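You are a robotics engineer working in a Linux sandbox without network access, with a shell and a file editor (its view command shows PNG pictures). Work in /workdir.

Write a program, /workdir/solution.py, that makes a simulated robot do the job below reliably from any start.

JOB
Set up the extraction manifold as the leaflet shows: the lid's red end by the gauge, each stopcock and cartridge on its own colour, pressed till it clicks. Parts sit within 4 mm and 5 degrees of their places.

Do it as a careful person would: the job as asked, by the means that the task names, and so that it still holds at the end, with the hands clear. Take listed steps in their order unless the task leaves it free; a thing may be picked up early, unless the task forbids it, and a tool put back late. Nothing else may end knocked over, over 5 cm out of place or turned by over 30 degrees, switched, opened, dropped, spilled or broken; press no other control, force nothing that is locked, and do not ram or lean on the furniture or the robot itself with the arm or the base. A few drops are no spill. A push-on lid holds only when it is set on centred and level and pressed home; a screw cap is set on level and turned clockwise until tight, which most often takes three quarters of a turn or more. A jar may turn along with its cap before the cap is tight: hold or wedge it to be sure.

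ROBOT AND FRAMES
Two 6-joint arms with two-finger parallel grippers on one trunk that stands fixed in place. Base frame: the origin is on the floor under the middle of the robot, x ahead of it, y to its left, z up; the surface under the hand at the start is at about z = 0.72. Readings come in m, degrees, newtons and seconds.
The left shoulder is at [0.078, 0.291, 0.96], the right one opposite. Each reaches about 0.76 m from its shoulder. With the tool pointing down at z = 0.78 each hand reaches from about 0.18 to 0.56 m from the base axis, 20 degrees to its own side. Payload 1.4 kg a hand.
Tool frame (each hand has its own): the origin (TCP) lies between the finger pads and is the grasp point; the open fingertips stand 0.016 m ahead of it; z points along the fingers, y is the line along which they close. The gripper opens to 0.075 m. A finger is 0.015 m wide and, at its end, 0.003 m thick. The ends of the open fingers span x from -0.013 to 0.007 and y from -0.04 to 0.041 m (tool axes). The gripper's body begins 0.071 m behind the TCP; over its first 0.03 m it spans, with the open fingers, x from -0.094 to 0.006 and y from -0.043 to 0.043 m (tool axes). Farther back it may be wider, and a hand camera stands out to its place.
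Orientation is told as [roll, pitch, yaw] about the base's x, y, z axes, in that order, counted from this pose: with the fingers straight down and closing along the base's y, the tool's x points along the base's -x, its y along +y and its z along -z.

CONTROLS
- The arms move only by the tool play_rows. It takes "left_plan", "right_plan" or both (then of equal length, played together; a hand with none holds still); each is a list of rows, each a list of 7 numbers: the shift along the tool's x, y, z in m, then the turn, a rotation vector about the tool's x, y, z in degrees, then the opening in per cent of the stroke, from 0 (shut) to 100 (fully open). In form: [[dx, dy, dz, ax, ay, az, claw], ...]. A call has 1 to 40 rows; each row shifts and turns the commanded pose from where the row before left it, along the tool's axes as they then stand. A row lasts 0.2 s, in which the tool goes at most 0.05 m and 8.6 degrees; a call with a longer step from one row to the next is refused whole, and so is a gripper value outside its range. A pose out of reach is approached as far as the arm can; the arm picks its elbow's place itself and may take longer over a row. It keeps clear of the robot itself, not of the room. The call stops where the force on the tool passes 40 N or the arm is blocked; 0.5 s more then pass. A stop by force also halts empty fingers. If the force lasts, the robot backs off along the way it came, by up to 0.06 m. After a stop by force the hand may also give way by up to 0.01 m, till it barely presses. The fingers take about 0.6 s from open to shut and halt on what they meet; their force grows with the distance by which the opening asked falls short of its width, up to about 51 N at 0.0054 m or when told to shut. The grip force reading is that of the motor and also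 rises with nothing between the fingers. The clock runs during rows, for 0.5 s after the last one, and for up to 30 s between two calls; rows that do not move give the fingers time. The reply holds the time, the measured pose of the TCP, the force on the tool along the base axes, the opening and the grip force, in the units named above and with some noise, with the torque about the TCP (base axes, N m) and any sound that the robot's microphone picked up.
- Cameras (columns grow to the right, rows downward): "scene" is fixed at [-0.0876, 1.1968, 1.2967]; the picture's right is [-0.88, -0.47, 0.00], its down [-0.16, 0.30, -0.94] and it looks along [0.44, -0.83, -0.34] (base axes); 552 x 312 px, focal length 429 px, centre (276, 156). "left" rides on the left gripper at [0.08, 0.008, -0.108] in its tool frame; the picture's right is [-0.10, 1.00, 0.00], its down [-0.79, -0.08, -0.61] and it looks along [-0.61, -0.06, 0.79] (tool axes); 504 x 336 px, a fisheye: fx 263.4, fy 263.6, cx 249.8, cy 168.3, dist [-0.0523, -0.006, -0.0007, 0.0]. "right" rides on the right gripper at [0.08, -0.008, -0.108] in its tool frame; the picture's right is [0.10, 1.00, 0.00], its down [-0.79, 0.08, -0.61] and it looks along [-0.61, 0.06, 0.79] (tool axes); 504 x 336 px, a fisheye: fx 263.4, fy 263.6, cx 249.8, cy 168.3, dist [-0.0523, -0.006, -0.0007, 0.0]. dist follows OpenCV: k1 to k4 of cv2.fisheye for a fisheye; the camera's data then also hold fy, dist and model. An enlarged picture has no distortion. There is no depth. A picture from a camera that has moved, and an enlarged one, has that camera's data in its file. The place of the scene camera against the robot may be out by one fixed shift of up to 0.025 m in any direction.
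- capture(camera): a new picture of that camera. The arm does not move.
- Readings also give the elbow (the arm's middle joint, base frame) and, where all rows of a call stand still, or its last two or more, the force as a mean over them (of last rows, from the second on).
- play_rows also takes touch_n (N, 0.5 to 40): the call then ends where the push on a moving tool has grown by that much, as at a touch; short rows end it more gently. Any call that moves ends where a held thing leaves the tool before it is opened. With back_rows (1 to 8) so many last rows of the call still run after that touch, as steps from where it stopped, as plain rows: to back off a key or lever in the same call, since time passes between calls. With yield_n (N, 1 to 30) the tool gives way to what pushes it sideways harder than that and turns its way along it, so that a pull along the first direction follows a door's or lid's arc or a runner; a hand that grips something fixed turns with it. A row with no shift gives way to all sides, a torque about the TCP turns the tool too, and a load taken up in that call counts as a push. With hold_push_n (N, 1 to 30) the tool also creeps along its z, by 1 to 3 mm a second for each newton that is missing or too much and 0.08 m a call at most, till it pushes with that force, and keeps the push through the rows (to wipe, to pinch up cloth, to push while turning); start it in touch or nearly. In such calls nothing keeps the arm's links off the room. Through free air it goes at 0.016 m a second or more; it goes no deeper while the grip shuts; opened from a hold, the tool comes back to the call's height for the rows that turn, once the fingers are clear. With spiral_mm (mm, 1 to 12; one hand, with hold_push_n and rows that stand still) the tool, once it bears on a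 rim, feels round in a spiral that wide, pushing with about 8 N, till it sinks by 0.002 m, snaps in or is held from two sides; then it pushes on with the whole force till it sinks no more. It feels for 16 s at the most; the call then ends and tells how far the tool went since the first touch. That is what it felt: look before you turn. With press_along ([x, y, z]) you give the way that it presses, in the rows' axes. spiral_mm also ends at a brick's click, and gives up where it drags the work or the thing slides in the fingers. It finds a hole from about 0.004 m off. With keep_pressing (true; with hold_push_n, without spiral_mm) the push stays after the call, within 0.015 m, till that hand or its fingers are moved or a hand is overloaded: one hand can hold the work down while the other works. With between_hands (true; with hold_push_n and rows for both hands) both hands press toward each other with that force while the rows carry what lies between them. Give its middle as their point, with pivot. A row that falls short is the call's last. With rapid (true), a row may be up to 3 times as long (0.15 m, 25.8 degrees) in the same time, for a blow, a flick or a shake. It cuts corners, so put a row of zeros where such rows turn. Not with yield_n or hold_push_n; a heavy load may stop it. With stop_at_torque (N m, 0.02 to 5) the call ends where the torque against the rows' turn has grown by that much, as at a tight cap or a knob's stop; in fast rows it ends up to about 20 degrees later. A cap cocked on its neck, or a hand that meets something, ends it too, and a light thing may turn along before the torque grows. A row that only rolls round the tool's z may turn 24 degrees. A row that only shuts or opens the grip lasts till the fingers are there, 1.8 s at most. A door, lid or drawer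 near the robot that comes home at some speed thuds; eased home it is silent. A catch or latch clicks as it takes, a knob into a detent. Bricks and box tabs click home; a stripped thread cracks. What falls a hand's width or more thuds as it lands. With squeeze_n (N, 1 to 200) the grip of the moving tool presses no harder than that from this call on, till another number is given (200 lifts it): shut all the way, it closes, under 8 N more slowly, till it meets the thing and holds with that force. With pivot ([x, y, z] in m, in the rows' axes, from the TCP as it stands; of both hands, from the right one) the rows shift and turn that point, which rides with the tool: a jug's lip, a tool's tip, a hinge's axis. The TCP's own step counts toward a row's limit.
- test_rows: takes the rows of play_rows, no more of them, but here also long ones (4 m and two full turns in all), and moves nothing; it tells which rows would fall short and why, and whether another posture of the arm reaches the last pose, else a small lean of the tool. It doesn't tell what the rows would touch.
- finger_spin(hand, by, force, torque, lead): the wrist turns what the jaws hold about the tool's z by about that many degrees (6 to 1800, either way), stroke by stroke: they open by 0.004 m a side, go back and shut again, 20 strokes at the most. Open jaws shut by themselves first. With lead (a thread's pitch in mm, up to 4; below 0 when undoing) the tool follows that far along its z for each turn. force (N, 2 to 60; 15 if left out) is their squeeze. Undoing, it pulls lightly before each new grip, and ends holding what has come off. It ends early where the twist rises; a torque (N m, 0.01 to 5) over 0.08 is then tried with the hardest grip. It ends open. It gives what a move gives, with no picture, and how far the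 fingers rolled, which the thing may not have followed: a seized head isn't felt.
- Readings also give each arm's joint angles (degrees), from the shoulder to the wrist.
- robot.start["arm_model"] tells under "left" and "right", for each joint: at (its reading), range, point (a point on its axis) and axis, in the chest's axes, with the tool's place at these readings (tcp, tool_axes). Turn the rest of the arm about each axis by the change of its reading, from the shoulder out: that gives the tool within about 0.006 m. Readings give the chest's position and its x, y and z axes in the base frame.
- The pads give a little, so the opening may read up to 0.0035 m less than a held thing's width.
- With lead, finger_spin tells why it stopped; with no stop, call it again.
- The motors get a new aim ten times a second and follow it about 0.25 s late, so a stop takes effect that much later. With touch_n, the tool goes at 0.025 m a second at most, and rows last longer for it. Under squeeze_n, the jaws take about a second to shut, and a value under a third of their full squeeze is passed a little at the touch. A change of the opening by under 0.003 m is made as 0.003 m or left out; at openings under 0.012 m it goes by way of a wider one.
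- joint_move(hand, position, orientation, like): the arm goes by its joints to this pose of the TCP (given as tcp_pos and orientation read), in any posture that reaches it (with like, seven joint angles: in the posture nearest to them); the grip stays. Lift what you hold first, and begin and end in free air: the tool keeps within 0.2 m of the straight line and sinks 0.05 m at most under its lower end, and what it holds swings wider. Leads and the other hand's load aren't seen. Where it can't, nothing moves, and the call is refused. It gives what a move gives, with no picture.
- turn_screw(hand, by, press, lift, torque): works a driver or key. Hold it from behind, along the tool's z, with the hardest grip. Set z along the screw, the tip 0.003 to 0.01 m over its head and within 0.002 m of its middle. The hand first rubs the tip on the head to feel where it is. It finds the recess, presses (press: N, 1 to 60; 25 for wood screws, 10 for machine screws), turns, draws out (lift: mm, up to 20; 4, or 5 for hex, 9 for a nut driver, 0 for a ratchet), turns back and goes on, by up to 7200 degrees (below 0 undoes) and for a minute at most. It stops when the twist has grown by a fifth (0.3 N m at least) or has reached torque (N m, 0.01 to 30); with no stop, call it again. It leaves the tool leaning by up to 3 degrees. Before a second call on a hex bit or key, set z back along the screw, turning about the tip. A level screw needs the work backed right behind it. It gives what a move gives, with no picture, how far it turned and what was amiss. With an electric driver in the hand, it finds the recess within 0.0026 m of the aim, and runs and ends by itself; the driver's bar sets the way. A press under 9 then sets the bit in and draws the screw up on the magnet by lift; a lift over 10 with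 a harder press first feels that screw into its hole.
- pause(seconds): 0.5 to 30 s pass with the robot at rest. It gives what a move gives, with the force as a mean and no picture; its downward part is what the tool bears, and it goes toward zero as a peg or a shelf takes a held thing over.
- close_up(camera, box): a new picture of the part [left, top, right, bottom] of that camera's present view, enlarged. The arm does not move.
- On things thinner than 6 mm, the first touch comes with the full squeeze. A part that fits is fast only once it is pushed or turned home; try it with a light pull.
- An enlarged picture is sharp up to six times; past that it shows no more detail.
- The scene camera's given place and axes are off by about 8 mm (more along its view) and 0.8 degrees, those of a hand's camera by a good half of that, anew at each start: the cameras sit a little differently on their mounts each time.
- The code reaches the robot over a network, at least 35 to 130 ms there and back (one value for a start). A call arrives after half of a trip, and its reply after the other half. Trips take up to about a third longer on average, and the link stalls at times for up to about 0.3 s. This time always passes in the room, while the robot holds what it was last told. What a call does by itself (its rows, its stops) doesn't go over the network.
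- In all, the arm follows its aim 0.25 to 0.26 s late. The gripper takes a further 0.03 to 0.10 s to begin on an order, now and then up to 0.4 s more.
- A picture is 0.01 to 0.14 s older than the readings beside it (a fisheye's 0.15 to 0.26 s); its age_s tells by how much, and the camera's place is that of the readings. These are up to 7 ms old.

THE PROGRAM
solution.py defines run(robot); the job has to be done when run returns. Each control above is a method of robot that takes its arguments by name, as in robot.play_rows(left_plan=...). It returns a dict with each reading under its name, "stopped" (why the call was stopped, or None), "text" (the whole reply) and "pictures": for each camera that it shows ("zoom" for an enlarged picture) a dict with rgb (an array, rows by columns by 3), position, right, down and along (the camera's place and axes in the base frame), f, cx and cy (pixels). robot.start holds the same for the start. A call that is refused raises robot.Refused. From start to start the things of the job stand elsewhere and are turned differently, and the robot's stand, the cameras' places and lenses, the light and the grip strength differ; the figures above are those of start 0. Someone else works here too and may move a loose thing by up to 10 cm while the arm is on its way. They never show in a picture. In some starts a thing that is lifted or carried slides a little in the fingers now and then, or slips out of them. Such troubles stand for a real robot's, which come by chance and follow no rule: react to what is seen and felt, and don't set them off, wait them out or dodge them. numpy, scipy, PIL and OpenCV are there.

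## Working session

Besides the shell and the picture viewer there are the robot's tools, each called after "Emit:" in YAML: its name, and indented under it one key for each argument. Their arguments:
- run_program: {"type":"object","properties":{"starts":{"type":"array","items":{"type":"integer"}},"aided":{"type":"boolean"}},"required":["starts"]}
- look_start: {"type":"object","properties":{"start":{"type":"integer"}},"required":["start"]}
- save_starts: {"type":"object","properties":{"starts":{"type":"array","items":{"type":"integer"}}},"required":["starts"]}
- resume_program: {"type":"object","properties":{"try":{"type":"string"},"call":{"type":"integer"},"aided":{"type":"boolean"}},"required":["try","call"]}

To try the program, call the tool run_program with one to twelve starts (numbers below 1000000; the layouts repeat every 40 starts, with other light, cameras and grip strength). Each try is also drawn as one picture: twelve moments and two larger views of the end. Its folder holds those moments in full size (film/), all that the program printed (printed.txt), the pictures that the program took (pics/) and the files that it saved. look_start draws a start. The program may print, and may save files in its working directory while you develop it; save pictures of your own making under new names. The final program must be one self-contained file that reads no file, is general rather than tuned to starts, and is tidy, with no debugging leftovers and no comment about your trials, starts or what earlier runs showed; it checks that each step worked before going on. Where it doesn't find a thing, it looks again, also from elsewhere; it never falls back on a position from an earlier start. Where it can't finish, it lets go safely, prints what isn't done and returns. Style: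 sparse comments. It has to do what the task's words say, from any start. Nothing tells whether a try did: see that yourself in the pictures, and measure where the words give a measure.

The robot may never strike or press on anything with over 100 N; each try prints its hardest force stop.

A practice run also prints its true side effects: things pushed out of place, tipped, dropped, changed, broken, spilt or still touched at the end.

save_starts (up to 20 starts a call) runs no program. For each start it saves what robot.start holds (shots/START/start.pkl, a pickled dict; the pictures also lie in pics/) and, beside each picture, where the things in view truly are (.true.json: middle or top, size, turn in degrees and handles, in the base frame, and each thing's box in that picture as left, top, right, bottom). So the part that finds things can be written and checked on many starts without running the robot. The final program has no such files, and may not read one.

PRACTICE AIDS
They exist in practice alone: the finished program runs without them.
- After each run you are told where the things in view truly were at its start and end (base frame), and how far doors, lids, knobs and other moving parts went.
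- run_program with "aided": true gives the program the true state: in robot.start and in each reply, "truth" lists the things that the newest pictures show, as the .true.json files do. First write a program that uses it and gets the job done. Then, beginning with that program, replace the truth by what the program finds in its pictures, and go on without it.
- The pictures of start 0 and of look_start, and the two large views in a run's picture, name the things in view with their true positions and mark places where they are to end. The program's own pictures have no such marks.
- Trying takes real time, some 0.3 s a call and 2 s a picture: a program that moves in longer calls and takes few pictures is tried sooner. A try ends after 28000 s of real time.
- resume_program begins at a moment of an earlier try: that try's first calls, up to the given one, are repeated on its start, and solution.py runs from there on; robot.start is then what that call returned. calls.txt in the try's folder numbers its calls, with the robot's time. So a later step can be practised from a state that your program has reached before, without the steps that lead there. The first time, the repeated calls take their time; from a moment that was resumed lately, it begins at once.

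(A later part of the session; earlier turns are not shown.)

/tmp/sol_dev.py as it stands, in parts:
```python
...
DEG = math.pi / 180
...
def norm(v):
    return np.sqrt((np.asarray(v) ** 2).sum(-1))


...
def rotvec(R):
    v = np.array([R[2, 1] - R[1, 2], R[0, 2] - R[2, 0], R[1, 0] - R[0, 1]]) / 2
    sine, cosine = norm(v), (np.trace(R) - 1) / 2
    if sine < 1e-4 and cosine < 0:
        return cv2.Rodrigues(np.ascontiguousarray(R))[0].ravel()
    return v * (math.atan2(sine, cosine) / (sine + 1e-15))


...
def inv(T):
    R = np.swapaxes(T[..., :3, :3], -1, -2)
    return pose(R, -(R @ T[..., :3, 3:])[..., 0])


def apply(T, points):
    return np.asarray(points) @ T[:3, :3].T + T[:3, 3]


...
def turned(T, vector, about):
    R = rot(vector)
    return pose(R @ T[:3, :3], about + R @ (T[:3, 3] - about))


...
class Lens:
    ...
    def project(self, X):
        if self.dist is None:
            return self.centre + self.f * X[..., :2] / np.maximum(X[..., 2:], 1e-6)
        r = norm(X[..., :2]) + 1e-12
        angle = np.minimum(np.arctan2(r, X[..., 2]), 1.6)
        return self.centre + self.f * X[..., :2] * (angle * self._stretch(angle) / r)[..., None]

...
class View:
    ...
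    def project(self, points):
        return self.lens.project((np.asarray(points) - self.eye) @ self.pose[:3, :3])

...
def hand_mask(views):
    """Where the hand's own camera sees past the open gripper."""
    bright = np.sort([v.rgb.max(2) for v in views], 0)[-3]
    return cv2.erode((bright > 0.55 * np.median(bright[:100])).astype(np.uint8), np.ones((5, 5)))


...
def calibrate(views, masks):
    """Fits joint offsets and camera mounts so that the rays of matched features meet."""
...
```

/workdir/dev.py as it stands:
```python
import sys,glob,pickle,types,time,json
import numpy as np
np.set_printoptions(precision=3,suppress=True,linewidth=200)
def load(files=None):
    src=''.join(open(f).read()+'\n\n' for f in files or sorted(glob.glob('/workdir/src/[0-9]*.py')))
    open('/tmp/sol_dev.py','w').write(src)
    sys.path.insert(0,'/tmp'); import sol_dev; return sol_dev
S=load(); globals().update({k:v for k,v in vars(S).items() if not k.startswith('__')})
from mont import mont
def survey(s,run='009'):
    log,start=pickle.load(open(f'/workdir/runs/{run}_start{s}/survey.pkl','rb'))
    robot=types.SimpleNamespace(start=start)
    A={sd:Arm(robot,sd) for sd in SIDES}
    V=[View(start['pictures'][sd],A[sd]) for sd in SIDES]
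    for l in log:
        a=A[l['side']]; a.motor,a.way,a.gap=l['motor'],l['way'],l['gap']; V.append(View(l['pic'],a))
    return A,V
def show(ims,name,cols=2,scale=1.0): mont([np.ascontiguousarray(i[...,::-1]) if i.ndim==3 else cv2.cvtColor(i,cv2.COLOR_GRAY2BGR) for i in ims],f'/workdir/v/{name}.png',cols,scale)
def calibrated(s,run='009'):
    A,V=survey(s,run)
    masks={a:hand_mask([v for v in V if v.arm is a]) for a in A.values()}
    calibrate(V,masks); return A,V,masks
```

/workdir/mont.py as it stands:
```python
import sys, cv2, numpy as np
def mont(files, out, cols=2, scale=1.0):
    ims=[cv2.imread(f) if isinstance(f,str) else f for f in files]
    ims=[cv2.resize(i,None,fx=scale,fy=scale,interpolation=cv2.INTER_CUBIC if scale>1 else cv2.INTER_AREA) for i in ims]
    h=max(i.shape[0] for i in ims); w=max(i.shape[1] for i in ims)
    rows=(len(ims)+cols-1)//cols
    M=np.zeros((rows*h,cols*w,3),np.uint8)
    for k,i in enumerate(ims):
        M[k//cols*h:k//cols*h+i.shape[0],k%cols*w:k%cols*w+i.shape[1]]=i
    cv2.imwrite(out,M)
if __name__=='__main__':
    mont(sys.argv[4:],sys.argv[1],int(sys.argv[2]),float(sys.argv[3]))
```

```bash
cd /workdir && cat > t15.py <<'E'
from dev import *
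out=[]
# warp the silhouettes of all starts onto the tool plane x=0 side view, with calibrated mounts
for s in (0,3,8):
    A,V,masks=calibrated(s)
    for a in A.values():
        im=np.sort([v.rgb.max(2) for v in V if v.arm is a],0)[-3]
        out.append(np.clip(im[110:336,70:440]*1.5,0,255).astype(np.uint8))
show(out,'f',2,2.2)
E
python t15.py; cat src/exp3.py | cut -c1-220 | head -40
```

```text
np.set_printoptions(precision=2,suppress=True,linewidth=200)
def orient(az,tilt,roll=0): return Rz(np.radians(az))@Ry(-np.radians(tilt))@DOWN@Rz(np.radians(roll))
def fine(robot,A,tilt,pos):
    a=A['right']; rng=np.random.default_rng(0); log=[]
    def cmd(qs,tag,**k):
        r=a.play(a.rows([fk('right',q) for q in qs]),**k); Rm,pm=a.meas()
        q=readq(r,'right'); log.append((tag,np.array(qs),q,pm,Rm,r['time_s'],r['right_ft_force'],r['right_ft_torque'])); return q
    q0=ik('right',orient(25,tilt),np.array(pos)); a.goq(q0,still=0)
    for i in range(5): q=cmd([q0],'creep')
    for t in range(6):
        q1=q0+rng.normal(size=6)*0.005
        amp=np.radians([.5,1.6,1.6,1.4,1.4,1.2])*np.array([1,1,-1,1,1,1])
        q=cmd([q1+amp*f*(-1)**i for i,f in enumerate(np.repeat(1.3*np.linspace(1,.4,6),1))]+[q1],'d1')
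        q1=q0+rng.normal(size=6)*0.005
        q=cmd(np.repeat([q1+amp*f*(-1)**i for i,f in enumerate(np.linspace(1,.4,6))]+[q1],2,0),'d2')
    D=np.radians([.35,1.3,.9,.8,.75,.7]); R0,p0=fk('right',q0)
    for t in range(16):
        p=p0+rng.normal(size=3)*0.003; qd=ik('right',R0,p)
        for it in range(3):
            qc=qd+D*np.sign(qd-q)*(np.abs(qd-q)>0.0012); q=cmd([qc]*(1+t%2),('ff',t,it,qd))
    for sg in(1,-1):
        q=cmd([q0],'x')
        for k in range(1,25): q=cmd([q0+sg*np.radians(0.1*k)*np.array([1,1,-1,1,1,1])],'ramp')
    pickle.dump(log,open('fine.pkl','wb'))
def grip(robot,A):
    a=A['left']; c=robot.start['pictures']['scene']; log=[]
    p=np.array([.40,.12,1.0]); d=p+[0,0,.08]-c['position']; az=np.degrees(np.arctan2(d[1],d[0])); el=np.arctan2(-d[2],np.hypot(d[0],d[1]))
    for claw,roll in ((100,90),(100,0),(0,0),(25,0)):
        R=Rz(np.radians(az))@Ry(el)@DOWN@Rz(np.radians(roll))
        q=next(q for q in (ik('left',R@Rz(f),p+[0,0,dz]) for dz in(0,-.03,-.06,-.09) for f in(0,np.pi)) if q is not None)
        a.claw=claw; a.goq(q,still=4); Rm,pm=a.meas()
        X=(pm+Rm@[-.02,0,-.09]-c['position'])@np.array([c['right'],c['down'],c['along']]).T; u=c['cx']+c['f']*X[0]/X[2]; v=c['cy']+c['f']*X[1]/X[2]; h=0.14*c['f']/X[2]
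        z=robot.close_up(camera='scene',box=[int(u-h),int(max(0,v-h)),int(u+h),int(v+h)])['pictures']['zoom']
        log.append((Rm,pm,z,robot.close_up(camera='left',box=[130,90,390,330])['pictures']['zoom'],a.r['left_finger_gap']))
    pickle.dump(log,open('grip.pkl','wb'))
def camtouch(robot,A):
    a=A['right']; a.claw=0
    R=orient(-10,70); p=np.array([.60,-.46,.86]); a.goq(ik('right',R,p))
    for z in np.arange(.82,.735,-.008):
        p[2]=z; r=a.line(R,p.copy(),v=0.005); Rm,pm=a.meas()
```

View /workdir/v/f.png

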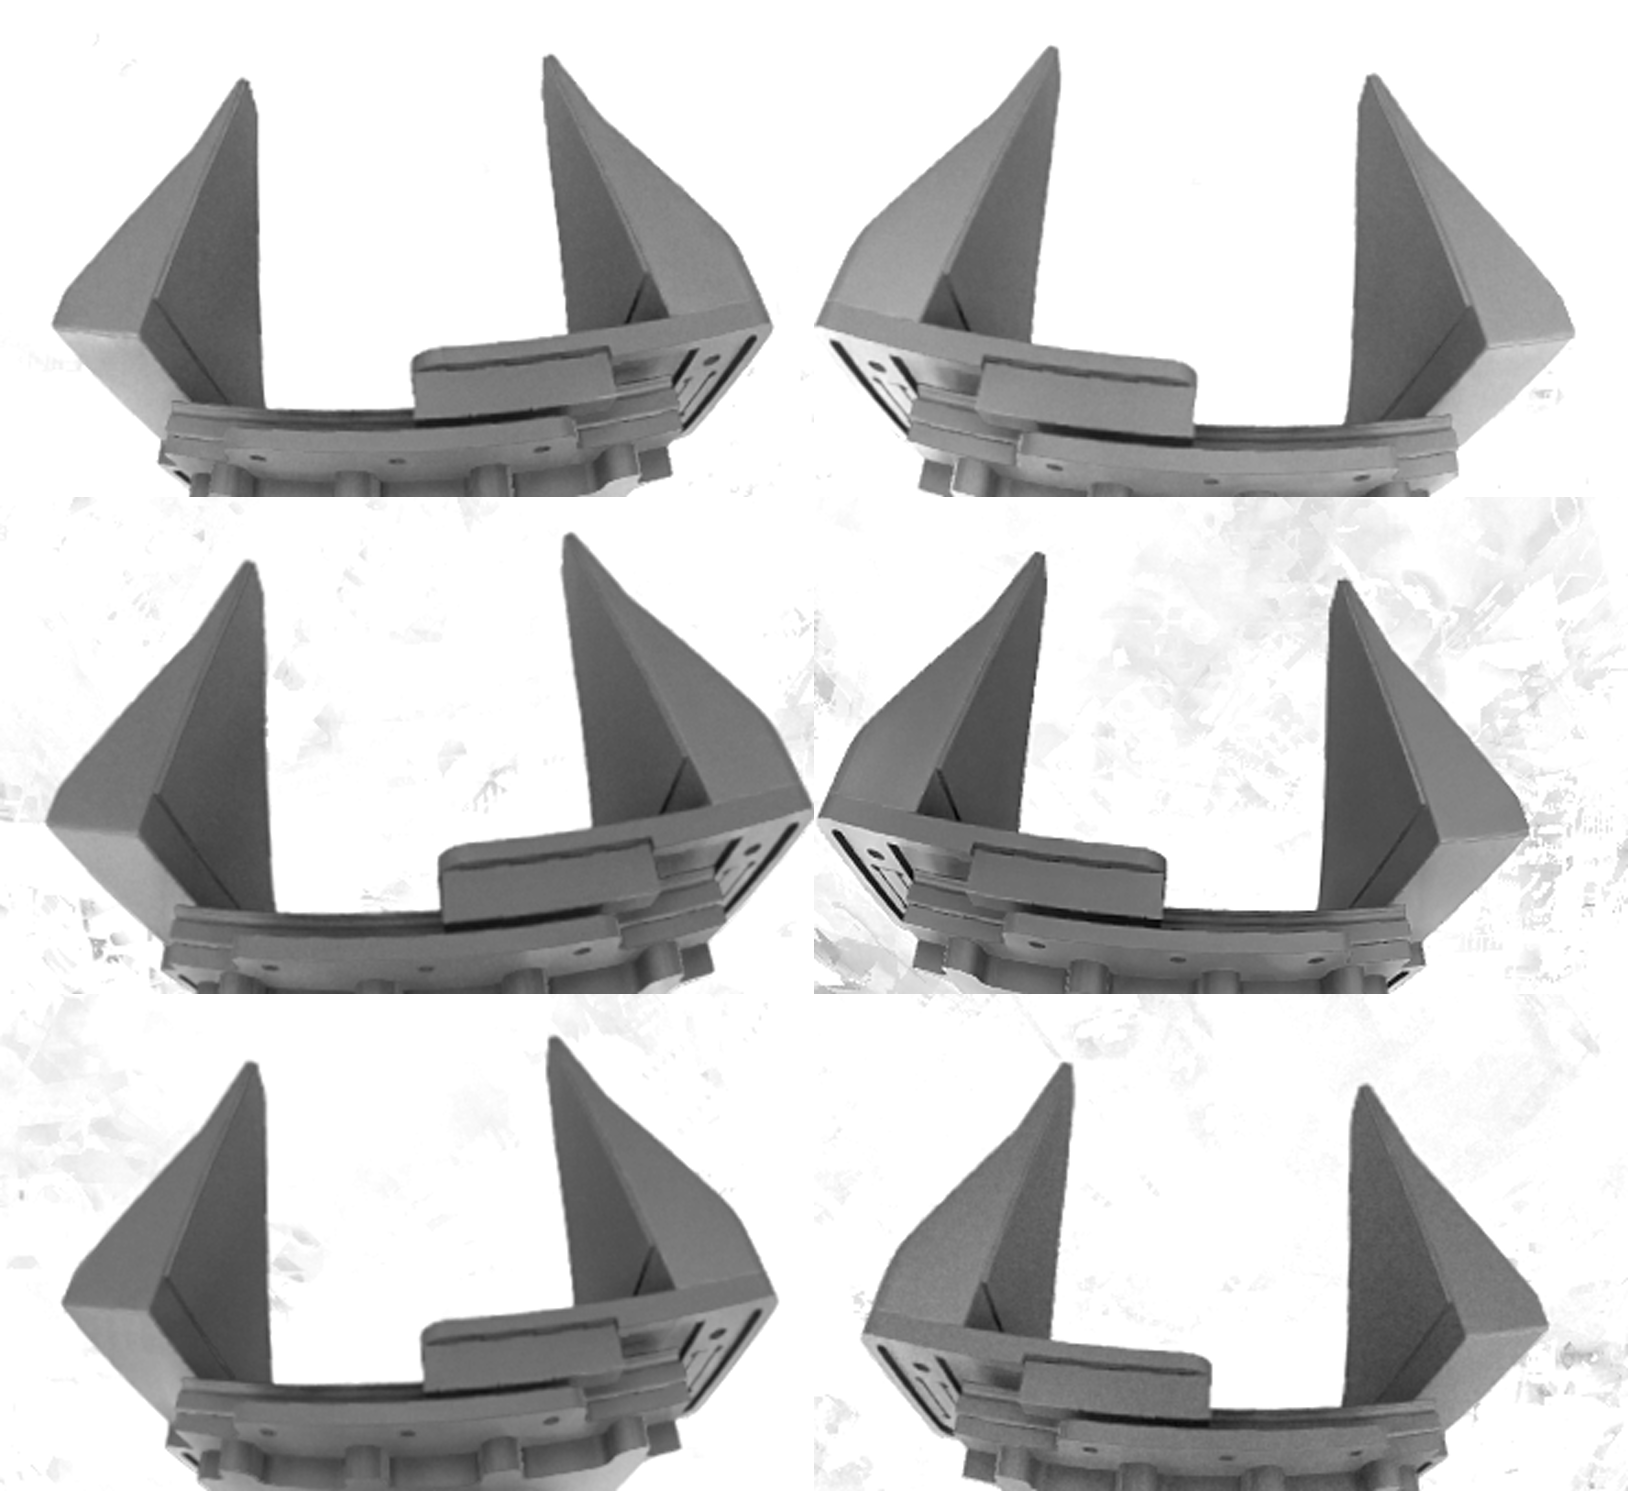

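```bash
cd /workdir && cat > t16.py <<'E'
from dev import *
from scipy.optimize import least_squares
def tips(views,arm):
    bright=np.sort([v.rgb.max(2) for v in views],0)[-3].astype(np.float32)
    out=[]
    for s in(-1,1):
        u,v=np.round(views[0].lens.project(apply(inv(arm.mount),[.005,s*.0385,.016]))).astype(int)
        patch=cv2.resize(bright[v-30:v+30,u-30:u+30],None,fx=4,fy=4,interpolation=cv2.INTER_CUBIC)
        lo,hi=np.percentile(patch,[3,60]); dark=patch<(lo+hi)/2
        n,lab,st,_=cv2.connectedComponentsWithStats(dark.astype(np.uint8)); y,x=np.nonzero(lab==1+st[1:,4].argmax())
        k=int(16*30)
        out.append([(x[:k].mean()+.5)/4-.5+u-30,(y[:k].mean()+.5)/4-.5+v-30])
    return np.array(out)
D=[]
for s in range(12):
    A,V=survey(s); T={a:tips([v for v in V if v.arm is a],a) for a in A.values()}
    masks={a:hand_mask([v for v in V if v.arm is a]) for a in A.values()}
    m0={a:a.mount for a in A.values()}
    calibrate(V,masks)
    for a in A.values(): D.append((a.side,a.mount,T[a],V[0].lens,m0[a],a.offset))
pickle.dump(D,open('/tmp/tips.pkl','wb'))
def res(x):
    o=[]
    for k,(sd,m,t,L,m0,off) in enumerate(D):
        r=x[3+k]; M=turned(m,[0,0,r],np.array([-.044,0,0]))
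        P=np.array([[x[0],-x[1],x[2]],[x[0],x[1],x[2]]]); o+=list((L.project(apply(inv(M),P))-t).ravel())
    return np.array(o)
r=least_squares(res,np.r_[.005,.0385,.016,np.zeros(24)],x_scale=.001)
print(r.x[:3]*1e3,(r.x[3:]/DEG).round(2)); print(r.fun.reshape(-1,4).round(2).T, r.fun.std())
for k,(sd,m,t,L,m0,off) in enumerate(D):
    M=turned(m,[0,0,r.x[3+k]],np.array([-.044,0,0])); d=inv(m0)@M
    print(sd,(M[:3,3]*1e3).round(1),(m0[:3,3]*1e3).round(1),(norm(d[:3,3])*1e3).round(1),(norm(rotvec(d[:3,:3]))/DEG).round(2))
E
python t16.py
```

```text
[ 2.952 40.206 15.575] [-0.82  0.09 -1.15 -0.32 -0.29 -0.12 -0.16 -0.85 -0.36 -0.61  0.73 -0.41 -1.1   0.23 -0.44 -0.55  0.23 -0.17  0.42 -0.88 -0.96 -0.69 -0.18 -0.95]
[[-0.68  0.12 -1.36 -1.14  0.02 -0.9  -0.22 -0.44 -0.03 -0.08  1.05 -1.89 -0.16  0.23 -1.18 -0.58  0.44 -0.67  0.34 -0.15 -2.5  -0.46  0.22 -1.15]
 [-0.04  0.3  -1.3  -0.64 -1.72  0.7   2.31 -0.25 -1.94 -1.7   0.74  0.96 -1.42  0.61 -0.1   1.36 -1.08 -1.22 -1.7  -0.92 -2.48 -2.19 -0.55 -0.46]
 [-0.35 -0.38 -0.33  0.05 -1.8   0.29  0.14 -0.05 -1.02 -1.09 -0.73  1.11 -1.73 -0.72 -0.43  0.46 -0.37 -0.43 -0.79 -1.32 -0.04 -0.62 -0.87  0.05]
 [ 1.13  0.45  0.4   0.75  0.31  1.35  2.76  0.34 -0.82 -0.38  0.81  2.05  0.83  0.91  1.71  1.4  -1.24  0.16 -1.23  0.52 -0.25 -0.74  0.33  0.92]] 1.0208381505485276
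left [  80.2    6.8 -108.4] [  80.3    7.7 -108.3] 0.9 0.96
right [  75.5   -6.9 -104. ] [  78.8   -8.4 -108.2] 5.5 0.65
left [  84.1   11.9 -112.6] [  79.9    7.4 -108.3] 7.5 1.28
right [  82.9   -6.8 -108.4] [  79.4   -6.7 -108.1] 3.5 0.56
left [  76.6    3.6 -106.5] [  79.6    8.7 -108.4] 6.2 0.6
right [  74.4   -6.4 -108. ] [  79.8   -8.7 -108.1] 5.9 0.52
left [  74.8    3.5 -103.4] [  80.     7.3 -108.1] 7.9 0.26
right [  81.8   -4.1 -108.1] [  79.5   -7.2 -108. ] 3.9 0.85
left [  76.9    9.1 -106.2] [  79.4    7.6 -108. ] 3.5 0.45
right [  80.    -8.5 -105.7] [  80.2   -7.1 -108.1] 2.8 0.67
left [  75.5   10.2 -112.1] [  80.2    8.2 -108.2] 6.4 0.86
right [  82.2   -7.5 -104.7] [  79.4   -8.4 -108.2] 4.5 0.57
left [  78.1    7.8 -106.2] [  80.     7.2 -108.1] 2.8 1.14
right [  75.1   -4.9 -107.5] [  79.8   -7.2 -107.9] 5.2 0.43
left [  78.7    3.7 -106.4] [  79.3    8.2 -108.3] 4.9 0.42
right [  80.6   -6.4 -111.3] [  80.6   -8.  -107.9] 3.7 0.83
left [  78.9    6.4 -112.2] [  79.5    7.3 -108.2] 4.1 0.3
right [  85.5  -10.6 -109.1] [  80.    -7.1 -108. ] 6.6 0.52
left [  77.7   10.1 -105.2] [  79.5    7.1 -108.4] 4.7 0.54
right [  74.5   -8.3 -106. ] [  79.5   -6.5 -107.9] 5.7 0.87
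left [  74.3   10.9 -107.8] [  79.4    7.6 -108.3] 6.0 0.97
right [  83.1  -11.1 -110.8] [  80.    -7.3 -108.1] 5.5 0.77
left [  80.6    9.8 -105.2] [  80.6    8.  -108.3] 3.6 0.53
right [  79.3   -9.2 -105.7] [  79.4   -8.7 -108. ] 2.4 1.03
```

```bash
cd /workdir && cat > t17.py <<'E'
from dev import *
from scipy.optimize import least_squares
D=pickle.load(open('/tmp/tips.pkl','rb'))
def res(x):
    o=[]
    for k,(sd,m,t,L,m0,off) in enumerate(D):
        r=x[4+k]; M=turned(m,[0,0,r],np.array([-.044,0,0]))
        P=np.array([[x[0],-x[1],x[2]],[x[3],x[1],x[2]]]); o+=list((L.project(apply(inv(M),P))-t).ravel())
    return np.r_[o,(x[2]-.015)/.0005]
r=least_squares(res,np.r_[.005,.0385,.016,.005,np.zeros(24)],x_scale=.001)
print(r.x[:4]*1e3,(r.x[4:]/DEG).round(2),r.x[4:].mean()/DEG); print(r.fun[:-1].reshape(-1,4).round(2).T, r.fun[:-1].reshape(-1,4).std(0))
M=np.array([turned(d[1],[0,0,r.x[4+k]],np.array([-.044,0,0]))[:3,3]-d[4][:3,3] for k,d in enumerate(D)]); print(M.mean(0)*1e3,M.std(0)*1e3)
E
python t17.py
```

```text
[ 2.768 40.026 15.03   3.808] [-1.1  -0.15 -1.45 -0.55 -0.58 -0.36 -0.43 -1.09 -0.67 -0.84  0.43 -0.63 -1.4  -0.02 -0.72 -0.79 -0.06 -0.39  0.11 -1.12 -1.27 -0.92 -0.47 -1.18] -0.6522520223186289
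[[-0.22  0.55 -0.92 -0.73  0.51 -0.47  0.26 -0.04  0.44  0.35  1.5  -1.5   0.31  0.66 -0.7  -0.18  0.91 -0.25  0.8   0.29 -2.04 -0.04  0.68 -0.73]
 [ 0.4   0.88 -0.89 -0.06 -1.29  1.25  2.77  0.32 -1.52 -1.11  1.1   1.58 -0.99  1.15  0.35  1.92 -0.68 -0.62 -1.28 -0.36 -2.1  -1.61 -0.11  0.14]
 [ 0.03  0.16  0.01  0.55 -1.39  0.82  0.55  0.44 -0.62 -0.55 -0.37  1.61 -1.32 -0.2  -0.03  0.94  0.    0.07 -0.39 -0.76  0.36 -0.12 -0.49  0.59]
 [ 0.63 -0.04 -0.05  0.3  -0.22  0.84  2.2  -0.1  -1.33 -0.83  0.27  1.59  0.33  0.41  1.19  0.93 -1.76 -0.28 -1.73  0.03 -0.77 -1.18 -0.15  0.46]] [0.789 1.219 0.677 0.959]
[-0.954 -0.491  0.591] [3.182 2.642 2.597]
```

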